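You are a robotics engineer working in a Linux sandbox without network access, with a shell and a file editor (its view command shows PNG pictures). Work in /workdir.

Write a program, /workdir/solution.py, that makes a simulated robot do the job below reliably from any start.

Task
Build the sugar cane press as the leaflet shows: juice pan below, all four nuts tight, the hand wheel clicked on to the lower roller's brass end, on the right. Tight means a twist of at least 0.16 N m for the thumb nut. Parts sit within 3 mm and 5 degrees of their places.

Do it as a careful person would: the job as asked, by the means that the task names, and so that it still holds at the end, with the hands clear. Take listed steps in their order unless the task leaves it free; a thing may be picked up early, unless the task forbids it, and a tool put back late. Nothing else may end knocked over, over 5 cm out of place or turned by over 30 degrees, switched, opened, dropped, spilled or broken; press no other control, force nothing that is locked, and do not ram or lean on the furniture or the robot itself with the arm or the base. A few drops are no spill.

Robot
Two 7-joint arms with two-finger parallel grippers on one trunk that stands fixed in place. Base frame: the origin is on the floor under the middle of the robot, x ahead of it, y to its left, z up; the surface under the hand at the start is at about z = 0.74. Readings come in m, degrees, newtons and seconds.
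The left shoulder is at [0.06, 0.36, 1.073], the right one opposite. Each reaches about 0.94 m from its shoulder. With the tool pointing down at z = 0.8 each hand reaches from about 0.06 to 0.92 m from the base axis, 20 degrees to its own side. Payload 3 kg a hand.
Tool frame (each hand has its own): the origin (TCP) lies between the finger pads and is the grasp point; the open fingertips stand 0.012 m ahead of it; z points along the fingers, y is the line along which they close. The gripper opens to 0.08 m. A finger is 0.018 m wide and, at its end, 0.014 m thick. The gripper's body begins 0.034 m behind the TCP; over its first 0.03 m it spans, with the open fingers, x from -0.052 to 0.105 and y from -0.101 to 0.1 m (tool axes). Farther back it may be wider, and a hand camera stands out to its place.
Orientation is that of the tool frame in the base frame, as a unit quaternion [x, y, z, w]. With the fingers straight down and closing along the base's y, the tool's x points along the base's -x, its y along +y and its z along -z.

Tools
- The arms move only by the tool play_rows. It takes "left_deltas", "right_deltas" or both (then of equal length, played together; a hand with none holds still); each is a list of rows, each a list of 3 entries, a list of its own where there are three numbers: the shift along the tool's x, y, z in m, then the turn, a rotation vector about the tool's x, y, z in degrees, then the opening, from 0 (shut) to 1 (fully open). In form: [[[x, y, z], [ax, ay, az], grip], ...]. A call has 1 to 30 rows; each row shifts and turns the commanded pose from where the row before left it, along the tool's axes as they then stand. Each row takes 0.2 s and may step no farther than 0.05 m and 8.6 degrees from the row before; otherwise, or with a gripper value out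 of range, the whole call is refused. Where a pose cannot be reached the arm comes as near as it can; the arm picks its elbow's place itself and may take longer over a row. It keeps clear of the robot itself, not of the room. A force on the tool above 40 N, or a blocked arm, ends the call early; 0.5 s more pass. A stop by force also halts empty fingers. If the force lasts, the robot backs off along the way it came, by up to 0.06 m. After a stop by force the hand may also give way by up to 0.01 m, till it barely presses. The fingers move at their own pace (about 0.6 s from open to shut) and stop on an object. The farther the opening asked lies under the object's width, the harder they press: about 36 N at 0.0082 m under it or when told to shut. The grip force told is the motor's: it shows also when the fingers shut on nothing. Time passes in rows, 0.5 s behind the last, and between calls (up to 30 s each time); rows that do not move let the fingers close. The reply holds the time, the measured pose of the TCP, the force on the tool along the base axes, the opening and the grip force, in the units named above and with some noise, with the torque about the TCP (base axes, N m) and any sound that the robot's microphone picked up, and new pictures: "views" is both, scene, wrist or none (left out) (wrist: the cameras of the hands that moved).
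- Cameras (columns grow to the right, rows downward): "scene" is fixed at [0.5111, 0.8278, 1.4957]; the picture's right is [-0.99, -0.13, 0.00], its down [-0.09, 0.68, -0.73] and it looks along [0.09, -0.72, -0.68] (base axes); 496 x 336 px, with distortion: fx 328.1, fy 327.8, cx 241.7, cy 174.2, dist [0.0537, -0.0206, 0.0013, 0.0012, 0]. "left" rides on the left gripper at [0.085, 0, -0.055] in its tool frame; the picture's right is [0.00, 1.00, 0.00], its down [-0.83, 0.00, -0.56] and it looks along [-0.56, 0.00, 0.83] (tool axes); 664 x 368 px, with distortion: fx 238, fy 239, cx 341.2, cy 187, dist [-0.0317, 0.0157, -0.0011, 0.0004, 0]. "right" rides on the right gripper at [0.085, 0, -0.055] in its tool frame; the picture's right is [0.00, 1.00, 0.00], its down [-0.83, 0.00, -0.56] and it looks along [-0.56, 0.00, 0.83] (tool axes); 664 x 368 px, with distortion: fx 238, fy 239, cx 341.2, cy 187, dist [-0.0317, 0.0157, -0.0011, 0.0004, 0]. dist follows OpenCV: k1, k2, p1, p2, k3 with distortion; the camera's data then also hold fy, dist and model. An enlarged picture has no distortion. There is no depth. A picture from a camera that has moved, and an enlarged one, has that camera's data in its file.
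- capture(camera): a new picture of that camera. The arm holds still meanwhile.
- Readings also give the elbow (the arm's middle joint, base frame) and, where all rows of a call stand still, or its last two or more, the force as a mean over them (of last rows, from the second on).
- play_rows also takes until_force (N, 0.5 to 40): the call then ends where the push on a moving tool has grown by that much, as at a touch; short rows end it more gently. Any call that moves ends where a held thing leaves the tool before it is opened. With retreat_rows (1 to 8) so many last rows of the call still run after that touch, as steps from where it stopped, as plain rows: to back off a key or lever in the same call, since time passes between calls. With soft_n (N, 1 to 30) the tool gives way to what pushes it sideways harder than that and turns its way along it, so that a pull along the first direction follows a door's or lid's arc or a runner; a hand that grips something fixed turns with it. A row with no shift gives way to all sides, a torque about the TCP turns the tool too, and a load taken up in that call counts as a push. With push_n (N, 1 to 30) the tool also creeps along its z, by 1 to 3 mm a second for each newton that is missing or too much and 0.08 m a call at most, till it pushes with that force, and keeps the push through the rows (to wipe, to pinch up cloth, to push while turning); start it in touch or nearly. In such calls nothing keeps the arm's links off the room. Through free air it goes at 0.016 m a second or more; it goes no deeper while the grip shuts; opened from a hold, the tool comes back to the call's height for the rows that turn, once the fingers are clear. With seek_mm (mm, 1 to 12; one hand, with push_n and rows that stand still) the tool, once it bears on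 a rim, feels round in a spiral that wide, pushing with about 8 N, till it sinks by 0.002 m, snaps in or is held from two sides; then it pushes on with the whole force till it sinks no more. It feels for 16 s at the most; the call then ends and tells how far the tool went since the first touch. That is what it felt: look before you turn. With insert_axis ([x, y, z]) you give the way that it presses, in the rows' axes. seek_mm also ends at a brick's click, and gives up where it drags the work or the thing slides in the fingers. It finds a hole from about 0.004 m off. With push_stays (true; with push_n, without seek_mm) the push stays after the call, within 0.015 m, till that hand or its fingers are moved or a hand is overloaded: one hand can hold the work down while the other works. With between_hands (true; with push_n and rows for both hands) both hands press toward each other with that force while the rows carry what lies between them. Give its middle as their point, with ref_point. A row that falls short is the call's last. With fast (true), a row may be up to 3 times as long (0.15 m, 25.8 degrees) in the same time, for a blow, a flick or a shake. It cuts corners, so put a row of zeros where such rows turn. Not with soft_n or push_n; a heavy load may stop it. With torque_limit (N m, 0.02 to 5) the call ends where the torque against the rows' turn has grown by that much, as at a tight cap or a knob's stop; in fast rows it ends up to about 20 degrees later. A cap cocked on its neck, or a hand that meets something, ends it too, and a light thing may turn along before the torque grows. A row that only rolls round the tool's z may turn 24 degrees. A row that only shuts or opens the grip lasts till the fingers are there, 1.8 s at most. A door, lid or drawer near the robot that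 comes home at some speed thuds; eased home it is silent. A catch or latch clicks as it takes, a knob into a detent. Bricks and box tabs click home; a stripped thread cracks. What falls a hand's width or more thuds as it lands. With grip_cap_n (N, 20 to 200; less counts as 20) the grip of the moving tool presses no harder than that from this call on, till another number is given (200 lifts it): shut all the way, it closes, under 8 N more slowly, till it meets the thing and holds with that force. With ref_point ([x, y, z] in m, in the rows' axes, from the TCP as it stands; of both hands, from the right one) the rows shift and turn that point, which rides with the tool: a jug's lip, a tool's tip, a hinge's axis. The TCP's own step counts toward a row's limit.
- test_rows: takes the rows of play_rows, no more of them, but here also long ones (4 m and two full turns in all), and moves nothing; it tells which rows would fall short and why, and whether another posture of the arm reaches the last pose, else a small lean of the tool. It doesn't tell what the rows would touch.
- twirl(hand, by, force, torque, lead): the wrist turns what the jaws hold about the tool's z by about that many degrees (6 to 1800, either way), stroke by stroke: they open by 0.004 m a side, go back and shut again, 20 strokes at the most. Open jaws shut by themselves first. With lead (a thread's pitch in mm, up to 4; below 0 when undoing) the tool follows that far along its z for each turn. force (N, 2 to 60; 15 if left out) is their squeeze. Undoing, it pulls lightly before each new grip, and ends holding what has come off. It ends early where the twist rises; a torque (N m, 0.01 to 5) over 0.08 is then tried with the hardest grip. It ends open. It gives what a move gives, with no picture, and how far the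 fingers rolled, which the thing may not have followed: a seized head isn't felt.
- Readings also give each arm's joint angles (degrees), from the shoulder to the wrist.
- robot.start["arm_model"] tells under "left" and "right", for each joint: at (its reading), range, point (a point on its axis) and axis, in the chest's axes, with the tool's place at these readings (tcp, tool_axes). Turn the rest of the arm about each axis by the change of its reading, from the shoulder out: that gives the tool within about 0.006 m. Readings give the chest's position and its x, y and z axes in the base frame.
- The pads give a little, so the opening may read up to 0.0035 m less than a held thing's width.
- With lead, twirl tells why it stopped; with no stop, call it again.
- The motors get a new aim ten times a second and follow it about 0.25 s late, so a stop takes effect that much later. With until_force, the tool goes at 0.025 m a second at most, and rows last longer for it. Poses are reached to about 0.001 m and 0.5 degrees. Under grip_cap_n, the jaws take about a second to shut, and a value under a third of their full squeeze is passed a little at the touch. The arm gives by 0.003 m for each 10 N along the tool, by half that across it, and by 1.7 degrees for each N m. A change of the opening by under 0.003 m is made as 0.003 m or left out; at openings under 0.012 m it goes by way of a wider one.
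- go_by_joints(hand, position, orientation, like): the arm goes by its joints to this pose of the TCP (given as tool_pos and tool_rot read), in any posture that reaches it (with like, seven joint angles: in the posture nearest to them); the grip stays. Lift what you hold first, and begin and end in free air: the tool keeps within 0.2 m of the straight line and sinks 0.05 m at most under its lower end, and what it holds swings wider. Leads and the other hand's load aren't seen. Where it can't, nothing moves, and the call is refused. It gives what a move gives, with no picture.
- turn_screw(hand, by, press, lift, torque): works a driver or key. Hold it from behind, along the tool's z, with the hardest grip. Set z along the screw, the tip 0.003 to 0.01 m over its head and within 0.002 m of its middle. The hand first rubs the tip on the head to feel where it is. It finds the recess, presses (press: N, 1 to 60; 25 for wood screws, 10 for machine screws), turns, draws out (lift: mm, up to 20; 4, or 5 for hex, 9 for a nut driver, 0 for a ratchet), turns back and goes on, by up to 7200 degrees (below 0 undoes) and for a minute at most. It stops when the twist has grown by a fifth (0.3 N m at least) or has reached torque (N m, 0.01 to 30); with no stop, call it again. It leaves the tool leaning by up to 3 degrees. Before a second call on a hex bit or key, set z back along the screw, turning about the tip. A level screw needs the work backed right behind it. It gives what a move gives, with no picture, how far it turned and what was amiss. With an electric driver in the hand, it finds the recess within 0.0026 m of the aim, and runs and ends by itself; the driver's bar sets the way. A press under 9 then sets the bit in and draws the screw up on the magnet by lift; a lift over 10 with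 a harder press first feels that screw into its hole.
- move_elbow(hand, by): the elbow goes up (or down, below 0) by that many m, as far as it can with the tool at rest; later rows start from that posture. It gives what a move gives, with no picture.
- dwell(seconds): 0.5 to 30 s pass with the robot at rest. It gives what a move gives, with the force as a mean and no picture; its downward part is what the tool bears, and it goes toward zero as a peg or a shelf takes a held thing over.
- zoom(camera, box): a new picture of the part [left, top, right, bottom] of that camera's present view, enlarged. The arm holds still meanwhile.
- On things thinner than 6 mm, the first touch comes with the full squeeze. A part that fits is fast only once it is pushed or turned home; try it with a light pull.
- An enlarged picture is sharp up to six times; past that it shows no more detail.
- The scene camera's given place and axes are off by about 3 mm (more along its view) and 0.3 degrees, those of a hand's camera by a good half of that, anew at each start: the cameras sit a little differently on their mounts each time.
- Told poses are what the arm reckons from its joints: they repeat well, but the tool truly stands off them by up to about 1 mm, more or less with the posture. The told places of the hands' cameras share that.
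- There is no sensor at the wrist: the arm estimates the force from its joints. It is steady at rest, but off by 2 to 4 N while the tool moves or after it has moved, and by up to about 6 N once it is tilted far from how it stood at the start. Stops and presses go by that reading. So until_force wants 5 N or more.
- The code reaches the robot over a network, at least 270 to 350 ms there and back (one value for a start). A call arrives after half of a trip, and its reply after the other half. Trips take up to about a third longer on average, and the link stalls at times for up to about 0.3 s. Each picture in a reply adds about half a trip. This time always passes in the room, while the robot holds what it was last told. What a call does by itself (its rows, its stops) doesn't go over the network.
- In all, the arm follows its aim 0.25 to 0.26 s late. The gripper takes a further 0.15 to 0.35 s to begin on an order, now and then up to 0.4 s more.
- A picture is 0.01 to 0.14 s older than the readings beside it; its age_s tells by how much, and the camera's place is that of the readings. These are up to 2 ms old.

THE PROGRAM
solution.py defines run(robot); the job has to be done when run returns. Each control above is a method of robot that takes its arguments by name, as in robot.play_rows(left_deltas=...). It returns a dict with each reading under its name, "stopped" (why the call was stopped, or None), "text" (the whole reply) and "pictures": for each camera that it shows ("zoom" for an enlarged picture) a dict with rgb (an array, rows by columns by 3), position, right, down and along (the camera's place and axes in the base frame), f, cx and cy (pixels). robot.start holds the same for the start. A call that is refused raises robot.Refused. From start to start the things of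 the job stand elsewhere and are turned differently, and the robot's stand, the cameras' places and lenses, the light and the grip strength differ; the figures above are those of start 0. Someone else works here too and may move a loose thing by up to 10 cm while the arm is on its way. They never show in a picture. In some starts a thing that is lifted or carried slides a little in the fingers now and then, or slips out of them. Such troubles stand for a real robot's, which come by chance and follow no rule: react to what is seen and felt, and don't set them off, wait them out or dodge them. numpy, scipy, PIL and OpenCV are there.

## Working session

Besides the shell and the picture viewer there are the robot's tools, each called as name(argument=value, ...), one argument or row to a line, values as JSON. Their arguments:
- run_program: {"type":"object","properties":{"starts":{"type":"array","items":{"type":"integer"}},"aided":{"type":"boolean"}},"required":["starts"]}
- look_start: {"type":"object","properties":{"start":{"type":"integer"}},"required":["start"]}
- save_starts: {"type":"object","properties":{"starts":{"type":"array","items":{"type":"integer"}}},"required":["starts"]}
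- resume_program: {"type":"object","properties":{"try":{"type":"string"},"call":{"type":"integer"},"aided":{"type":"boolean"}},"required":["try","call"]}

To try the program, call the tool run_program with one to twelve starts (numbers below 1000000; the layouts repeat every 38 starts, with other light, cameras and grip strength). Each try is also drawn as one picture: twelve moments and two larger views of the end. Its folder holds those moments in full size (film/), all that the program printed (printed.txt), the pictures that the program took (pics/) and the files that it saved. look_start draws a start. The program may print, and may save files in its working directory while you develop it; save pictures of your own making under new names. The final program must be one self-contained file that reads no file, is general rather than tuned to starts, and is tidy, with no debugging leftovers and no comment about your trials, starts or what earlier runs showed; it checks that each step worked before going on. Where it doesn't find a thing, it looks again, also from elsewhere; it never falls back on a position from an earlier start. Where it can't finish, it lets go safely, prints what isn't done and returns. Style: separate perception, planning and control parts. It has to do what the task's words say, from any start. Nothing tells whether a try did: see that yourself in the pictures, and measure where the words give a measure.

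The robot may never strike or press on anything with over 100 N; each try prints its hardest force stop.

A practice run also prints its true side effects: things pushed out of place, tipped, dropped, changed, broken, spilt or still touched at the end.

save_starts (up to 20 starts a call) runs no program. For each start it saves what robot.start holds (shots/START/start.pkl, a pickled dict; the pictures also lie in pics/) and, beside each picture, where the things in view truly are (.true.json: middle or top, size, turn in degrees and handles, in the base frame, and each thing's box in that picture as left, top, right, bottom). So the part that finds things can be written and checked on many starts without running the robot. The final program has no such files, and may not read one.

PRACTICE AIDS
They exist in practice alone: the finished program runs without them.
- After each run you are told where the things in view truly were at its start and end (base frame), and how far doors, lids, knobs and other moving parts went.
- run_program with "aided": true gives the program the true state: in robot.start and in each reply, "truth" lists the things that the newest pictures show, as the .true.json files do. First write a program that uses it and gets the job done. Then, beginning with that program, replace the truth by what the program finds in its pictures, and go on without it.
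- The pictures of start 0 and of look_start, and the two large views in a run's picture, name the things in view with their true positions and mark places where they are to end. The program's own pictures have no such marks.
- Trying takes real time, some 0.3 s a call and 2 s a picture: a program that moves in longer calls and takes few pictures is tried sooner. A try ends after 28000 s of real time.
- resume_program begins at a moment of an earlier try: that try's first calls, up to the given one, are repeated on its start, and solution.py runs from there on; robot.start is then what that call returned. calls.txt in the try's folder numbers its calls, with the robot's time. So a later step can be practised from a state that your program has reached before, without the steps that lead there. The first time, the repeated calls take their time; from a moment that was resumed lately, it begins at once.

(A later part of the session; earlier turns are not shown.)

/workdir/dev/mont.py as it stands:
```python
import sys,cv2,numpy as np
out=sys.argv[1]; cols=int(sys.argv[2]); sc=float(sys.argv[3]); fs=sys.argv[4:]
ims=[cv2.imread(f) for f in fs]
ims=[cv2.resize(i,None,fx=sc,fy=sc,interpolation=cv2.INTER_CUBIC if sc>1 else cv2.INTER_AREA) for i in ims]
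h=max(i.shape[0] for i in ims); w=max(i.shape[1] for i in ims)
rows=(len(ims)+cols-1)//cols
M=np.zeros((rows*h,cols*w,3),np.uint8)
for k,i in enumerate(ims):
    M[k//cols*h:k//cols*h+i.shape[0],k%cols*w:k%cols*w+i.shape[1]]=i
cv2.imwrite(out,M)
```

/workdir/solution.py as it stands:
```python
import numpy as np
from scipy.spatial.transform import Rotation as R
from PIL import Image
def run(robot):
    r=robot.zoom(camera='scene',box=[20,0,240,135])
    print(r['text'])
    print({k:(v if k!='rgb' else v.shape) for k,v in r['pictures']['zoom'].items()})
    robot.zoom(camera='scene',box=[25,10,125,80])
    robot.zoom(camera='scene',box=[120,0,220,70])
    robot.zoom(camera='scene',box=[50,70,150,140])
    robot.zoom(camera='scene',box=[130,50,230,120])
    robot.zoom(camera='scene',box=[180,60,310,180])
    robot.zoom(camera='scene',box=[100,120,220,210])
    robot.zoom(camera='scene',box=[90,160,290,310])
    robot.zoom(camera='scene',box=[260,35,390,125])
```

View /tmp/m.png

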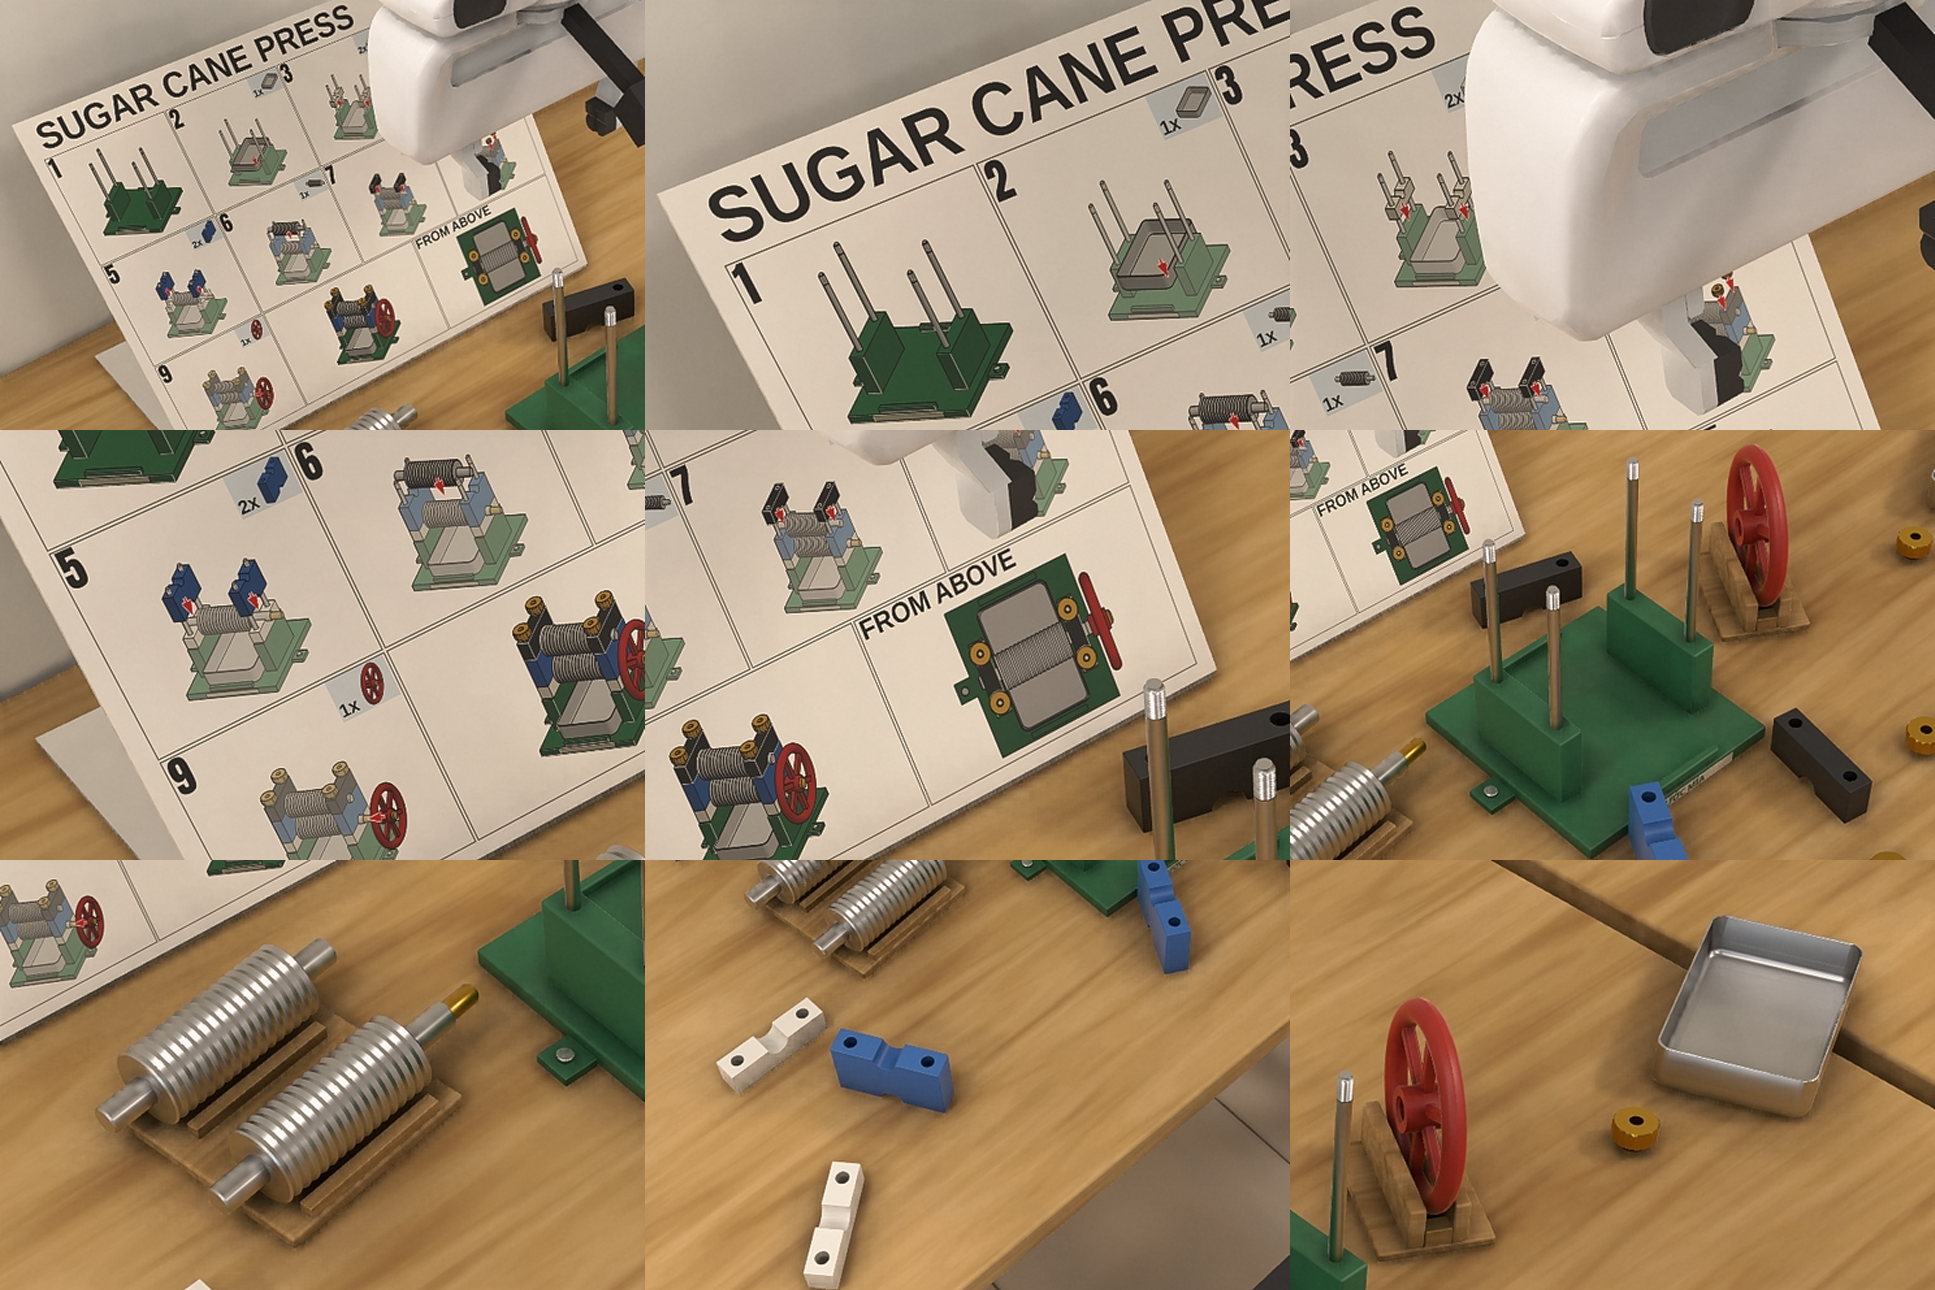

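View /workdir/runs/004_start8/film.png

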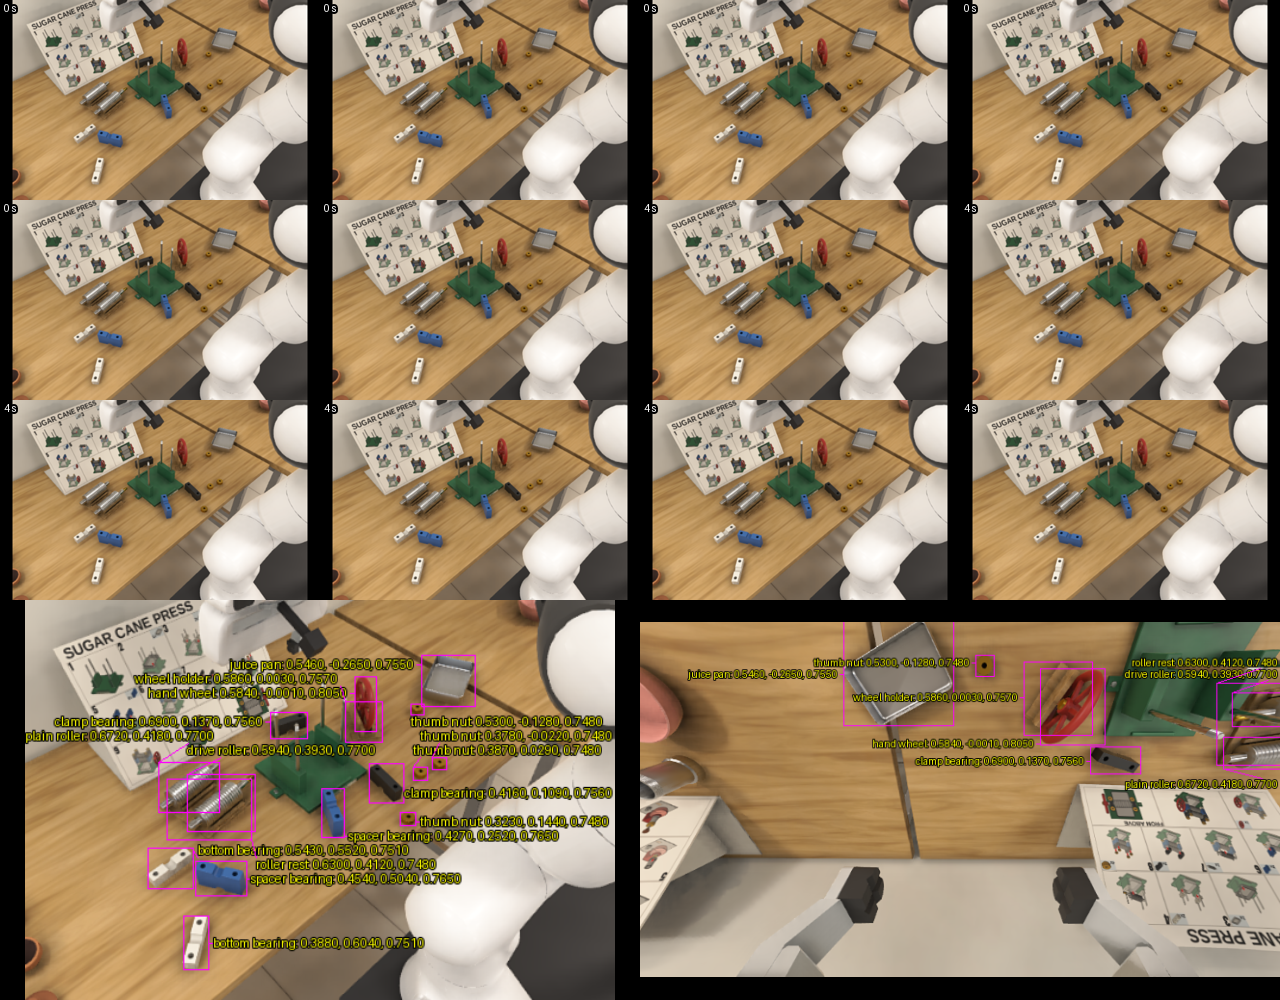

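```bash
cd /workdir; cat > dev/probe_lib.py <<'E'
import numpy as np, time
from scipy.spatial.transform import Rotation as Rot
R0=np.diag([-1.,1,-1])
CAMP=np.array([0.085,0,-0.055])
CAMR=np.array([[0,1,0],[-0.826,0,-0.5636],[-0.5636,0,0.826]]).T
def rz(d): return Rot.from_euler('z',d,degrees=True).as_matrix()
def ry(d): return Rot.from_euler('y',d,degrees=True).as_matrix()
def rx(d): return Rot.from_euler('x',d,degrees=True).as_matrix()
def down(yaw=0,tilt=0): return rz(yaw)@ry(tilt)@R0
class P:
    def __init__(s,robot):
        s.r=robot; s.last=robot.start; s.g={h:min(1,robot.start[h+'_grip_width']/0.08+0.002) for h in('left','right')}
    def upd(s,r):
        if 'left_tool_pos' in r or 'right_tool_pos' in r: s.last={**s.last,**r}
        return r
    def pose(s,h): return np.array(s.last[h+'_tool_pos']),Rot.from_quat(s.last[h+'_tool_rot']).as_matrix()
    def rows(s,h,p,R,step=0.04,ang=8):
        p0,Ra=s.pose(h); p=np.array(p,float)
        rv=Rot.from_matrix(Ra.T@R).as_rotvec(degrees=True)
        n=int(max(1,np.ceil(np.linalg.norm(p-p0)/step),np.ceil(np.linalg.norm(rv)/ang)))
        out=[];Rc=Ra
        for i in range(n):
            out.append([(Rc.T@(p-p0)/n).tolist(),(rv/n).tolist(),s.g[h]])
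            Rc=Rc@Rot.from_rotvec(rv/n,degrees=True).as_matrix()
        return out
    def move(s,h,p,R=None,step=0.04,ang=8,grip=None,v=True,**kw):
        if R is None: R=s.pose(h)[1]
        if grip is not None: s.g[h]=grip
        rows=s.rows(h,p,R,step,ang)
        for i in range(0,len(rows),30):
            r=s.upd(s.r.play_rows(**{h+'_deltas':rows[i:i+30]},**kw))
            if r['stopped']: break
        p1,R1=s.pose(h)
        if v: print(h,'at',p1,'err mm',np.round((p1-p)*1e3,1),'deg',np.round(Rot.from_matrix(R1@R.T).as_rotvec(degrees=True),2),'F',r[h+'_force'],'w',r[h+'_grip_width'],'J',r[h+'_joint angles'],r['stopped'])
        return r
    def grip(s,h,g,**kw):
        s.g[h]=g
        r=s.upd(s.r.play_rows(**{h+'_deltas':[[[0,0,0],[0,0,0],g]]},**kw))
        print(h,'grip',r[h+'_grip_width'],r[h+'_grip_force'],r[h+'_force'],r['stopped'])
        return r
    def aim(s,h,target,dist,yaw,tilt=0,**kw):
        R=down(yaw,tilt); ax=R@CAMR[:,2]
        return s.move(h,np.array(target)-ax*dist-R@CAMP,R,**kw)
    def px(s,h,pts):
        p,R=s.pose(h); q=(np.atleast_2d(pts)-(p+R@CAMP))@(R@CAMR)
        return q[:,:2]/q[:,2:]*238+[341,187],q[:,2]
    def zoom(s,h,target,size):
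        (uv,),(d,)=s.px(h,target); hw=max(size/d*238/2,20); hh=hw*368/664
        hw=hh*664/368 if False else hw
        box=[max(0,uv[0]-hw),max(0,uv[1]-hh),min(663,uv[0]+hw),min(367,uv[1]+hh)]
        return s.r.zoom(camera=h,box=[int(b) for b in box])
E
cat > dev/mk.sh <<'E'
#!/bin/bash
cat /workdir/dev/probe_lib.py - > /workdir/solution.py
E
chmod +x dev/mk.sh
dev/mk.sh <<'E'
def run(robot):
    m=P(robot)
    print(robot.start['left_tool_pos'],robot.start['right_tool_pos'])
    print(robot.start['truth'])
    m.move('right',[0.45,-0.35,1.1],down())
    r=m.move('left',[0.58,0.2,1.10],down(0,-15),views='wrist')
    print(r['text'])
    for box in ([200,150,480,310],[230,120,345,250],[335,120,450,250]):
        r=robot.zoom(camera='left',box=box); print(r['text'],r['pictures']['zoom']['rgb'].shape)
    F=np.array([0.56,0.16,0.82])
    for yaw,tilt,d in((0,34,0.3),(0,0,0.28),(-60,0,0.28),(-90,10,0.28),(60,0,0.28)):
        m.aim('left',F,d,yaw,tilt)
        m.zoom('left',F,0.45)
E
```

```text
(no output)
```

run_program(
  starts=[8],
  aided=true,
)

```text
start 8: the program ran to its end; ended at 21 s after 15 calls; force stops 0; side effects: none; picture: runs/005_start8/film.png
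truly, at the start (base frame, m): juice pan middle [0.546, -0.265, 0.755], turned 25.0 degrees; bottom bearing middle [0.543, 0.552, 0.751], turned -177.0 degrees; bottom bearing middle [0.388, 0.604, 0.751], turned -138.0 degrees; spacer bearing middle [0.427, 0.252, 0.765], turned -118.0 degrees; spacer bearing middle [0.454, 0.504, 0.765], turned -59.0 degrees; clamp bearing middle [0.416, 0.109, 0.756], turned -100.0 degrees; clamp bearing middle [0.69, 0.137, 0.756], turned 163.0 degrees; drive roller middle [0.594, 0.393, 0.77], turned -172.0 degrees; plain roller middle [0.672, 0.418, 0.77], turned -172.0 degrees; thumb nut middle [0.323, 0.144, 0.748], turned -173.0 degrees; thumb nut middle [0.387, 0.029, 0.748], turned -6.0 degrees; thumb nut middle [0.378, -0.022, 0.748], turned -177.0 degrees; thumb nut middle [0.53, -0.128, 0.748], turned -110.0 degrees; hand wheel middle [0.584, -0.001, 0.805], turned 60.0 degrees; wheel holder middle [0.586, 0.003, 0.757], turned -120.0 degrees; roller rest middle [0.63, 0.412, 0.748], turned -82.0 degrees
truly, at the end (base frame, m): juice pan middle [0.546, -0.265, 0.755], turned 25.0 degrees; bottom bearing middle [0.543, 0.552, 0.751], turned -177.0 degrees; bottom bearing middle [0.388, 0.604, 0.751], turned -138.0 degrees; spacer bearing middle [0.427, 0.252, 0.765], turned -118.0 degrees; spacer bearing middle [0.454, 0.504, 0.765], turned -59.0 degrees; clamp bearing middle [0.416, 0.109, 0.756], turned -100.0 degrees; clamp bearing middle [0.69, 0.137, 0.756], turned 163.0 degrees; drive roller middle [0.594, 0.393, 0.77], turned -172.0 degrees; plain roller middle [0.672, 0.418, 0.77], turned -172.0 degrees; thumb nut middle [0.323, 0.144, 0.748], turned -173.0 degrees; thumb nut middle [0.387, 0.029, 0.748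], turned -6.0 degrees; thumb nut middle [0.378, -0.022, 0.748], turned -177.0 degrees; thumb nut middle [0.53, -0.128, 0.748], turned -110.0 degrees; hand wheel middle [0.584, -0.001, 0.805], turned 60.0 degrees; wheel holder middle [0.586, 0.003, 0.757], turned -120.0 degrees; leaflet middle [0.855, 0.292, 0.873], turned -92.0 degrees
0, 'foot_top_z': [0.74, 0.757]}, {'name': 'hand wheel', 'centre': [0.584, -0.001, 0.805], 'size': [0.119, 0.119, 0.031], 'yaw': 60.0, 'tilt': 92, 'foot_top_z': [0.745, 0.865]}, {'name': 'wheel holder', 'centre': [0.586, 0.003, 0.757], 'size': [0.07, 0.1, 0.034], 'yaw': -120.0, 'tilt': 0, 'foot_top_z': [0.74, 0.774]}, {'name': 'roller rest', 'centre': [0.63, 0.412, 0.748], 'size': [0.12, 0.136, 0.016], 'yaw': -82.0, 'tilt': 0, 'foot_top_z': [0.74, 0.756]}]
right at [ 0.4505 -0.3495  1.0992] err mm [ 0.5  0.5 -0.8] deg [0. 0. 0.] F [-0.6, 1.6, -0.4] w 0.0799 J [8.4, -29.2, -6.1, 143.4, -3.3, 65.7, 4.4] None
left at [0.5803 0.2003 1.1005] err mm [0.3 0.3 0.5] deg [-0.03  0.18  0.23] F [-1.5, 2.6, 0.2] w 0.0799 J [2.5, -9.0, 15.1, 128.3, -3.1, 46.2, 19.8] None
clock: 4.5
left_tool_pos: [0.5803, 0.2003, 1.1005]
left_tool_rot: [-0.002, 0.992, 0.0, 0.129]
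left_force: [-1.5, 2.6, 0.2]
left_moment: [-0.09, -0.16, -0.25]
left_grip_width: 0.0799
left_grip_force: 0.1
left_joint angles: [2.5, -9.0, 15.1, 128.3, -3.1, 46.2, 19.8]
left_elbow: [0.088, 0.3369, 1.398]
right_tool_pos: [0.4507, -0.3493, 1.0992]
right_tool_rot: [0.0, 1.0, 0.0, 0.001]
right_force: [-0.6, 0.8, -0.2]
right_moment: [0.04, -0.11, 0.22]
right_grip_width: 0.0799
right_grip_force: 0.0
right_joint angles: [8.4, -29.2, -6.1, 143.4, -3.3, 65.7, 4.4]
right_elbow: [-0.0199, -0.381, 1.389]
left joints allow a turn about the tool's z of: [230.0, -100.0]
chest position: [0.0002, 0.0001, 1.0731]
chest axes: [[1.0, 0.0, 0.0], [0.0, 1.0, -0.0001], [0.0, 0.0001, 1.0]]
2.29 times; it has an f, cx and cy of its own (370, 664, 3)
2.84 times; it has an f, cx and cy of its own (370, 664, 3)
2.84 times; it has an f, cx and cy of its own (370, 664, 3)
left at [0.5977 0.1598 1.0267] err mm [-0.4 -0.2 -0.2] deg [ 0.12 -0.28 -0.4 ] F [-0.3, 1.5, 1.0] w 0.0799 J [4.8, 28.8, 15.5, 84.1, 3.6, 100.0, 19.8] None
left at [0.488  0.1597 0.9962] err mm [ 0.8 -0.3 -0.1] deg [-0.23  0.11  0.34] F [1.0, 1.0, -0.9] w 0.0799 J [6.7, -7.5, 18.3, 138.8, 3.5, 48.4, 22.8] None
left at [0.5233 0.2232 0.9957] err mm [-0.3  0.1 -0.6] deg [ 0.16  0.04 -0.41] F [-0.1, -0.6, -1.2] w 0.0799 J [6.4, -5.4, 10.0, 136.7, 1.1, 48.8, -44.7] None
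left at [0.5593 0.2006 1.0075] err mm [-0.7 -0.5  1.3] deg [0.06 0.14 0.26] F [-0.5, 1.8, 0.9] w 0.0799 J [8.4, 2.2, 12.0, 125.2, -11.8, 56.9, -62.4] None
left at [0.5244 0.0971 0.9959] err mm [ 0.8  0.2 -0.4] deg [-0.2  -0.11  0.26] F [0.1, 1.7, -1.5] w 0.0799 J [16.6, 2.8, 12.9, 127.1, -0.7, 50.0, 90.3] None
```

```bash
cd /workdir; ls runs/005_start8/pics/*.png; python3 dev/mont.py /tmp/m.png 3 1 runs/005_start8/pics/00[1-9]*.png runs/005_start8/pics/01*.png
```

```text
runs/005_start8/pics/000_left.png
runs/005_start8/pics/000_right.png
runs/005_start8/pics/000_scene.png
runs/005_start8/pics/002_left.png
runs/005_start8/pics/003_zoom.png
runs/005_start8/pics/004_zoom.png
runs/005_start8/pics/006_zoom.png
runs/005_start8/pics/008_zoom.png
runs/005_start8/pics/011_zoom.png
runs/005_start8/pics/013_zoom.png
runs/005_start8/pics/015_zoom.png
runs/005_start8/pics/018_zoom.png
```

View /tmp/m.png

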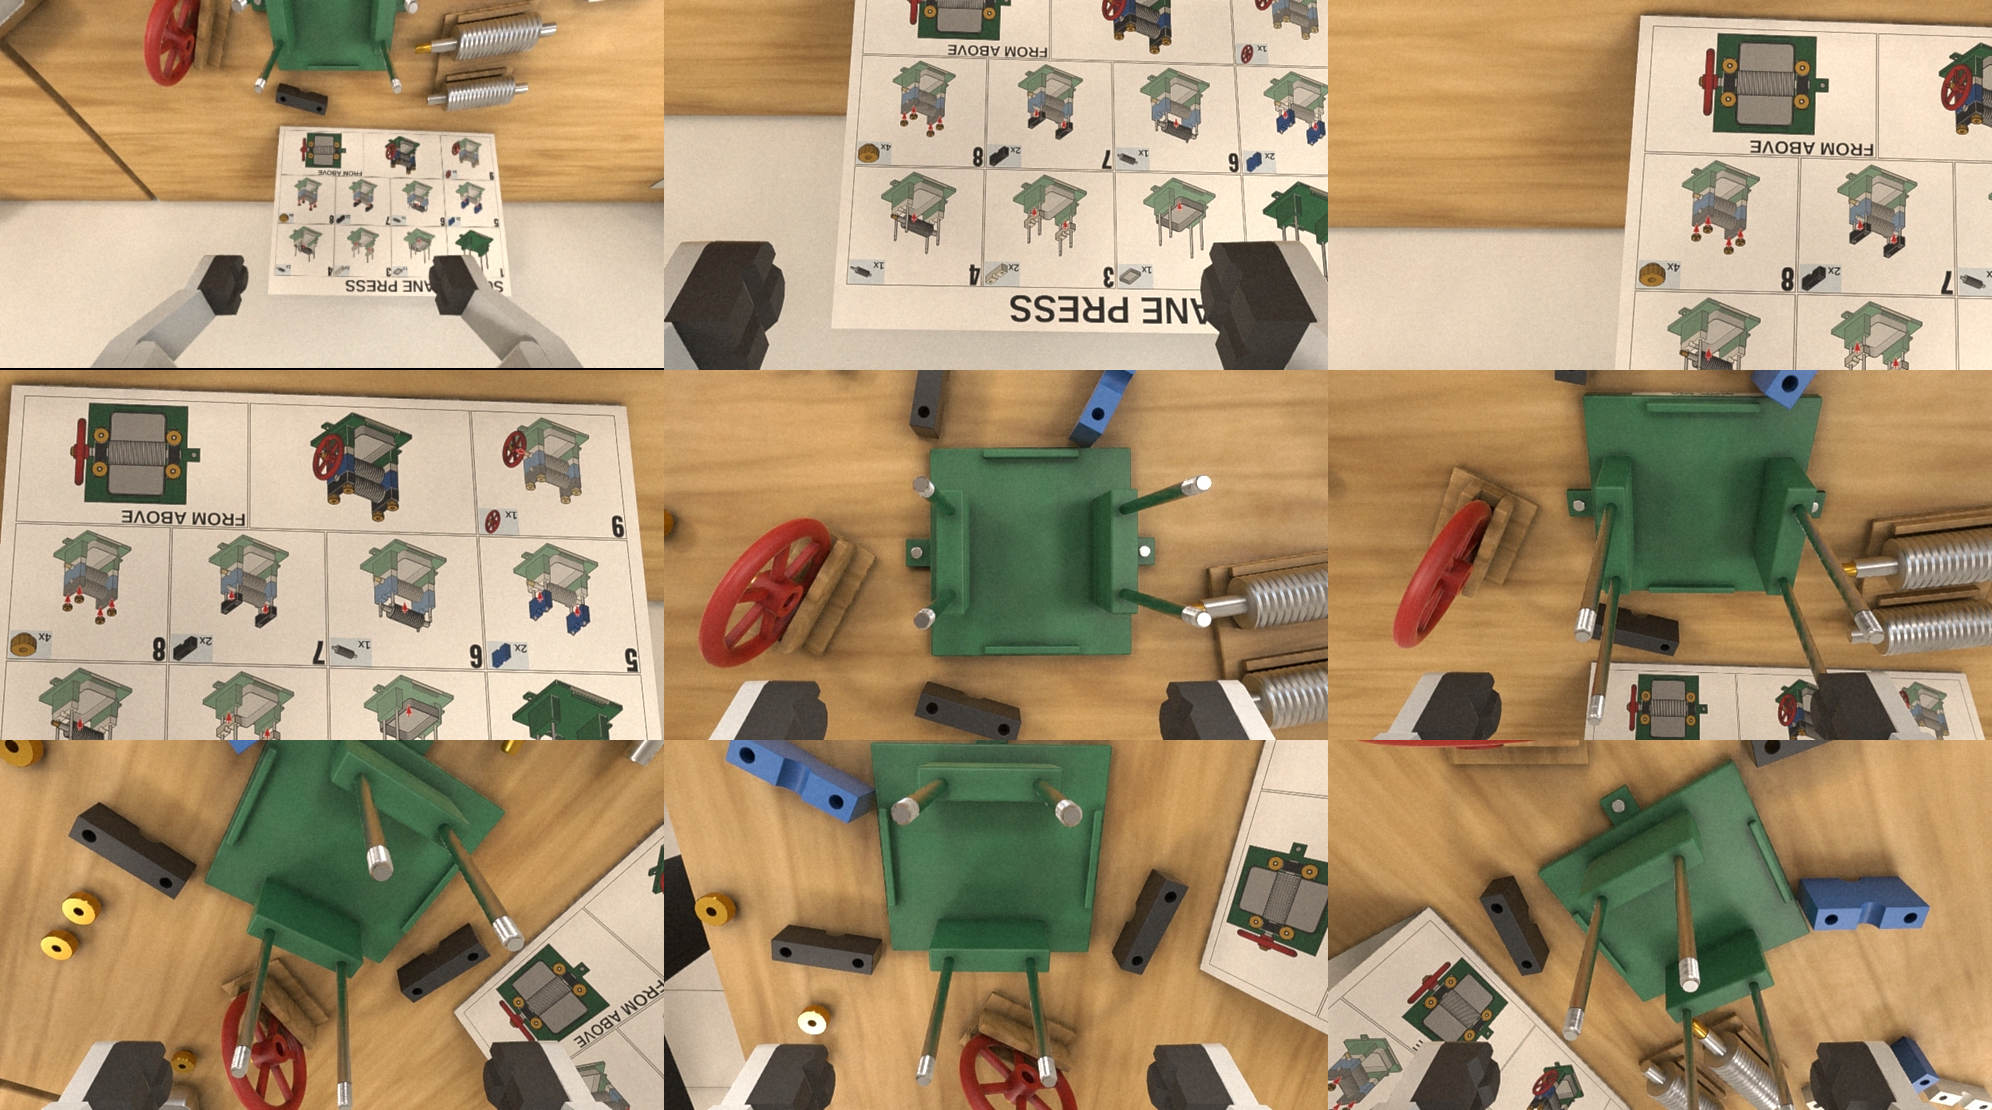

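```bash
cd /workdir; cat > dev/vt.py <<'E'
import numpy as np, cv2, json, glob
def load(f):
    d=json.load(open(f[:-4]+'.json'))
    d['rgb']=cv2.imread(f)[:,:,::-1].copy()
    for k in ('position','right','down','along'): d[k]=np.array(d[k])
    return d
def Rc(c): return np.stack([c['right'],c['down'],c['along']],1)
def K(c): return np.array([[c['f'],0,c['cx']],[0,c.get('fy',c['f']),c['cy']],[0,0,1.]])
def ray(c,uv):
    n=cv2.undistortPoints(np.array(uv,float).reshape(-1,1,2),K(c),np.array(c.get('dist',[0]*5),float)).reshape(-1,2)
    d=np.c_[n,np.ones(len(n))]@Rc(c).T
    return d/np.linalg.norm(d,axis=1,keepdims=True)
def proj(c,P):
    q=(np.array(P,float).reshape(-1,3)-c['position'])@Rc(c)
    return cv2.projectPoints(q,np.zeros(3),np.zeros(3),K(c),np.array(c.get('dist',[0]*5),float))[0].reshape(-1,2)
def onz(c,uv,z):
    d=ray(c,uv); return c['position']+d*((z-c['position'][2])/d[:,2])[:,None]
def tri(obs):
    A=np.zeros((3,3));b=np.zeros(3)
    for c,uv in obs:
        d=ray(c,uv)[0];M=np.eye(3)-np.outer(d,d);A+=M;b+=M@c['position']
    p=np.linalg.solve(A,b)
    return p,[float(np.round(np.linalg.norm(proj(c,p)[0]-uv),1)) for c,uv in obs]
np.set_printoptions(precision=4,suppress=True,linewidth=160)
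E
cd dev; python3 -c "
from vt import *
L=lambda n:load(f'../runs/005_start8/pics/{n:03d}_zoom.png')
a,b,c,d,e=L(8),L(11),L(13),L(15),L(18)
o=lambda k,x,y:({'a':a,'b':b,'c':c,'d':d,'e':e}[k],np.array([x%664,y%370],float))
print('stud near right',tri([o('a',921,484),o('d',922,1081),o('b',1584,633),o('c',241,1070)]))
print('stud far right',tri([o('a',921,621),o('d',1049,1081),o('b',1596,720),o('c',345,1102)]))
print('stud near left',tri([o('a',1203,483),o('d',903,814),o('b',1875,637),o('c',382,872)]))
print('stud far left',tri([o('a',1203,620),o('d',1070,816),o('c',514,942)]))
print('plate nr',tri([o('a',931,448),o('d',891,950),o('b',1584,395)]))
print('plate nl',tri([o('a',1130,448),o('b',1822,396)]))
print('plate fr',tri([o('a',931,655),o('d',1089,950)]))
print('plate', onz(a,[[931-664,448-370],[1130-664,448-370],[1131-664,655-370],[931-664,655-370]],0.75))
print('ped r outer', tri([o('a',931,490),o('d',930,971)]),tri([o('a',931,614),o('d',1051,971)]))
print('ped r inner', tri([o('a',962,490),o('d',930,945)]),tri([o('a',962,614),o('d',1051,945)]))
"; cd ..
dev/mk.sh <<'E'
def run(robot):
    m=P(robot)
    m.move('right',[0.45,-0.35,1.1],down())
    def views(h,T,size,lst):
        for yaw,tilt,d in lst:
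            m.aim(h,T,d,yaw,tilt); m.zoom(h,T,size)
    m.move('left',[0.5,0.45,1.0],down())
    views('left',[0.543,0.552,0.755],0.16,[(0,30,0.2),(-90,0,0.2)])
    views('left',[0.454,0.504,0.77],0.16,[(-60,0,0.2),(-60,30,0.2)])
    views('left',[0.63,0.405,0.77],0.28,[(0,34,0.25),(0,0,0.22)])
    views('left',[0.605,0.315,0.77],0.08,[(0,0,0.2),(45,0,0.25),(80,0,0.25)])
    m.move('left',[0.5,0.45,1.1],down())
    views('right',[0.584,0,0.805],0.24,[(0,0,0.25),(60,-15,0.22),(60,30,0.25)])
    views('right',[0.546,-0.265,0.755],0.3,[(25,34,0.25),(25,0,0.2)])
    views('right',[0.53,-0.128,0.748],0.08,[(25,0,0.18),(25,30,0.18)])
    m.move('right',[0.45,-0.1,1.0],down())
    views('right',[0.416,0.109,0.756],0.16,[(80,0,0.22)])
    m.move('right',[0.45,-0.35,1.1],down())
    views('left',[0.584,0,0.805],0.2,[(-70,-20,0.32)])
E
```

```text
stud near right (array([0.5261, 0.1262, 0.927 ]), [2.2, 3.4, 0.4, 1.9])
stud far right (array([0.5868, 0.1257, 0.9259]), [2.6, 2.0, 2.6, 3.7])
stud near left (array([0.5269, 0.2506, 0.9268]), [1.4, 3.0, 1.8, 1.0])
stud far left (array([0.5871, 0.2507, 0.9258]), [2.6, 3.4, 0.4])
plate nr (array([0.4678, 0.104 , 0.7514]), [1.3, 1.8, 0.8])
plate nl (array([0.469 , 0.2729, 0.7471]), [0.1, 0.1])
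plate fr (array([0.6468, 0.1   , 0.7393]), [0.1, 0.0])
plate [[0.4684 0.1033 0.75  ]
 [0.4697 0.272  0.75  ]
 [0.6456 0.272  0.75  ]
 [0.6443 0.1017 0.75  ]]
ped r outer (array([0.5096, 0.1103, 0.7971]), [1.6, 1.6]) (array([0.6039, 0.1088, 0.7931]), [0.8, 0.7])
ped r inner (array([0.5104, 0.1332, 0.797 ]), [0.8, 0.9]) (array([0.6032, 0.1321, 0.7932]), [0.3, 0.4])
```

run_program(
  starts=[8],
)

```text
start 8: the program ran to its end; ended at 62 s after 41 calls; force stops 2, the hardest at 40 N; side effects: none; picture: runs/006_start8/film.png
truly, at the start (base frame, m): juice pan middle [0.546, -0.265, 0.755], turned 25.0 degrees; bottom bearing middle [0.543, 0.552, 0.751], turned -177.0 degrees; bottom bearing middle [0.388, 0.604, 0.751], turned -138.0 degrees; spacer bearing middle [0.427, 0.252, 0.765], turned -118.0 degrees; spacer bearing middle [0.454, 0.504, 0.765], turned -59.0 degrees; clamp bearing middle [0.416, 0.109, 0.756], turned -100.0 degrees; clamp bearing middle [0.69, 0.137, 0.756], turned 163.0 degrees; drive roller middle [0.594, 0.393, 0.77], turned -172.0 degrees; plain roller middle [0.672, 0.418, 0.77], turned -172.0 degrees; thumb nut middle [0.323, 0.144, 0.748], turned -173.0 degrees; thumb nut middle [0.387, 0.029, 0.748], turned -6.0 degrees; thumb nut middle [0.378, -0.022, 0.748], turned -177.0 degrees; thumb nut middle [0.53, -0.128, 0.748], turned -110.0 degrees; hand wheel middle [0.584, -0.001, 0.805], turned 60.0 degrees; wheel holder middle [0.586, 0.003, 0.757], turned -120.0 degrees; roller rest middle [0.63, 0.412, 0.748], turned -82.0 degrees
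truly, at the end (base frame, m): juice pan middle [0.546, -0.265, 0.755], turned 25.0 degrees; bottom bearing middle [0.543, 0.552, 0.751], turned -177.0 degrees; bottom bearing middle [0.388, 0.604, 0.751], turned -138.0 degrees; spacer bearing middle [0.427, 0.252, 0.765], turned -118.0 degrees; spacer bearing middle [0.454, 0.504, 0.765], turned -59.0 degrees; clamp bearing middle [0.416, 0.109, 0.756], turned -100.0 degrees; clamp bearing middle [0.69, 0.137, 0.756], turned 163.0 degrees; drive roller middle [0.594, 0.393, 0.77], turned -172.0 degrees; plain roller middle [0.672, 0.418, 0.77], turned -172.0 degrees; thumb nut middle [0.323, 0.144, 0.748], turned -173.0 degrees; thumb nut middle [0.387, 0.029, 0.748], turned -6.0 degrees; thumb nut middle [0.378, -0.022, 0.748], turned -177.0 degrees; thumb nut middle [0.53, -0.128, 0.748], turned -110.0 degrees; hand wheel middle [0.584, -0.001, 0.805], turned 60.0 degrees; wheel holder middle [0.586, 0.003, 0.757], turned -120.0 degrees; roller rest middle [0.63, 0.412, 0.748], turned -82.0 degrees
he tool passed its limit at 40 N (the readings are from after the stop); the commanded pose is now the measured one
left at [0.5669 0.2873 0.9143] err mm [ 1.4 11.8 -7.2] deg [1.4  0.83 2.44] F [8.8, 29.5, -13.6] w 0.0782 J [-3.0, 8.1, 11.4, 133.8, -4.5, 39.3, 59.4] None
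left at [0.567  0.2849 0.9155] err mm [-28.3  25.   -6. ] deg [  1.26   1.21 -31.58] F [-0.6, 1.2, 0.3] w 0.0799 J [-2.8, 8.2, 11.4, 133.7, -4.6, 39.4, 60.5] stopped in row 2 (left hand): the force on the tool passed its limit at 40 N (the readings are from after the stop); the commanded pose is now the measured one
left at [0.4999 0.4511 1.0998] err mm [-0.1  1.1 -0.2] deg [-0.11  0.   -0.34] F [0.9, 2.0, 1.5] w 0.0799 J [-9.6, -18.3, -1.9, 133.9, -0.6, 64.3, -11.6] None
right at [ 0.5272 -0.0016  0.9567] err mm [-0.9 -1.6  0.2] deg [0.11 0.   0.  ] F [0.2, 1.4, 0.8] w 0.0799 J [23.9, 15.0, 14.1, 117.2, -4.8, 48.2, 40.8] None
right at [ 0.5493 -0.0618  0.9179] err mm [ 0.5 -0.8  0.6] deg [-0.04 -0.03  0.16] F [0.5, -0.3, 0.7] w 0.0799 J [5.7, 13.9, 24.7, 131.6, 4.9, 22.8, -35.4] None
right at [0.5984 0.0249 0.9631] err mm [ 0.7  1.2 -1.1] deg [-0.01  0.12  0.01] F [-0.3, 0.8, 1.5] w 0.0799 J [30.6, 48.7, 14.5, 59.8, -19.5, 101.7, -16.0] None
right at [ 0.5799 -0.2482  0.9123] err mm [-0.9  0.6  0.4] deg [ 0.01 -0.06 -0.12] F [-0.5, 1.2, 1.5] w 0.0799 J [9.2, 28.4, 5.8, 101.0, -8.3, 84.4, -6.4] None
right at [ 0.5216 -0.2774  0.8662] err mm [ 0.7 -0.7  1. ] deg [ 0.07 -0.34 -0.18] F [0.5, 1.0, 0.2] w 0.0799 J [3.4, 8.4, 6.5, 143.9, -2.1, 27.5, -13.2] None
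right at [ 0.5132 -0.1341  0.8403] err mm [-1.9  0.9 -1.4] deg [-0.16  0.2   0.07] F [-1.1, -0.3, 1.7] w 0.0799 J [15.3, 17.2, 10.4, 135.8, -6.7, 27.7, 6.2] None
right at [ 0.5601 -0.1153  0.8378] err mm [ 0.6 -1.1  0.4] deg [0.13 0.21 0.2 ] F [-1.4, 0.7, 1.3] w 0.0799 J [17.2, 37.4, 10.0, 98.4, -5.2, 75.0, 4.3] None
right at [ 0.449  -0.0994  0.9997] err mm [-1.   0.6 -0.3] deg [-0.23 -0.34 -0.34] F [-1.0, -0.2, 0.4] w 0.0799 J [20.2, -8.5, 13.6, 139.4, 2.1, 48.7, 32.7] None
right at [0.41   0.0711 0.8829] err mm [0.8 0.5 0.2] deg [ 0.16 -0.01  0.18] F [-0.5, -0.7, 0.7] w 0.0799 J [28.4, 18.8, 22.4, 126.1, -11.5, 36.9, -21.3] None
right at [ 0.45   -0.3486  1.0997] err mm [ 0.   1.4 -0.3] deg [ 0.    0.46 -0.11] F [-1.4, 0.1, 0.5] w 0.0799 J [-0.8, -29.0, 2.2, 143.2, 1.2, 66.2, 0.7] None
left at [0.5301 0.1515 0.9697] err mm [1.2 0.  0.6] deg [0.14 0.08 0.  ] F [0.1, 0.9, -1.3] w 0.0799 J [18.5, -1.6, 3.9, 140.7, 29.9, 30.6, -72.2] None
```

```bash
cd /workdir; ls runs/006_start8/pics/*zoom.png | xargs -n1 basename | tr '\n' ' '; python3 dev/mont.py /tmp/m.png 3 1 $(ls runs/006_start8/pics/*zoom.png | head -9);  python3 dev/mont.py /tmp/m2.png 3 1 $(ls runs/006_start8/pics/*zoom.png | tail -9)
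```

```text
005_zoom.png 007_zoom.png 010_zoom.png 012_zoom.png 015_zoom.png 017_zoom.png 019_zoom.png 022_zoom.png 024_zoom.png 028_zoom.png 030_zoom.png 033_zoom.png 035_zoom.png 037_zoom.png 040_zoom.png 042_zoom.png 046_zoom.png 050_zoom.png 
```

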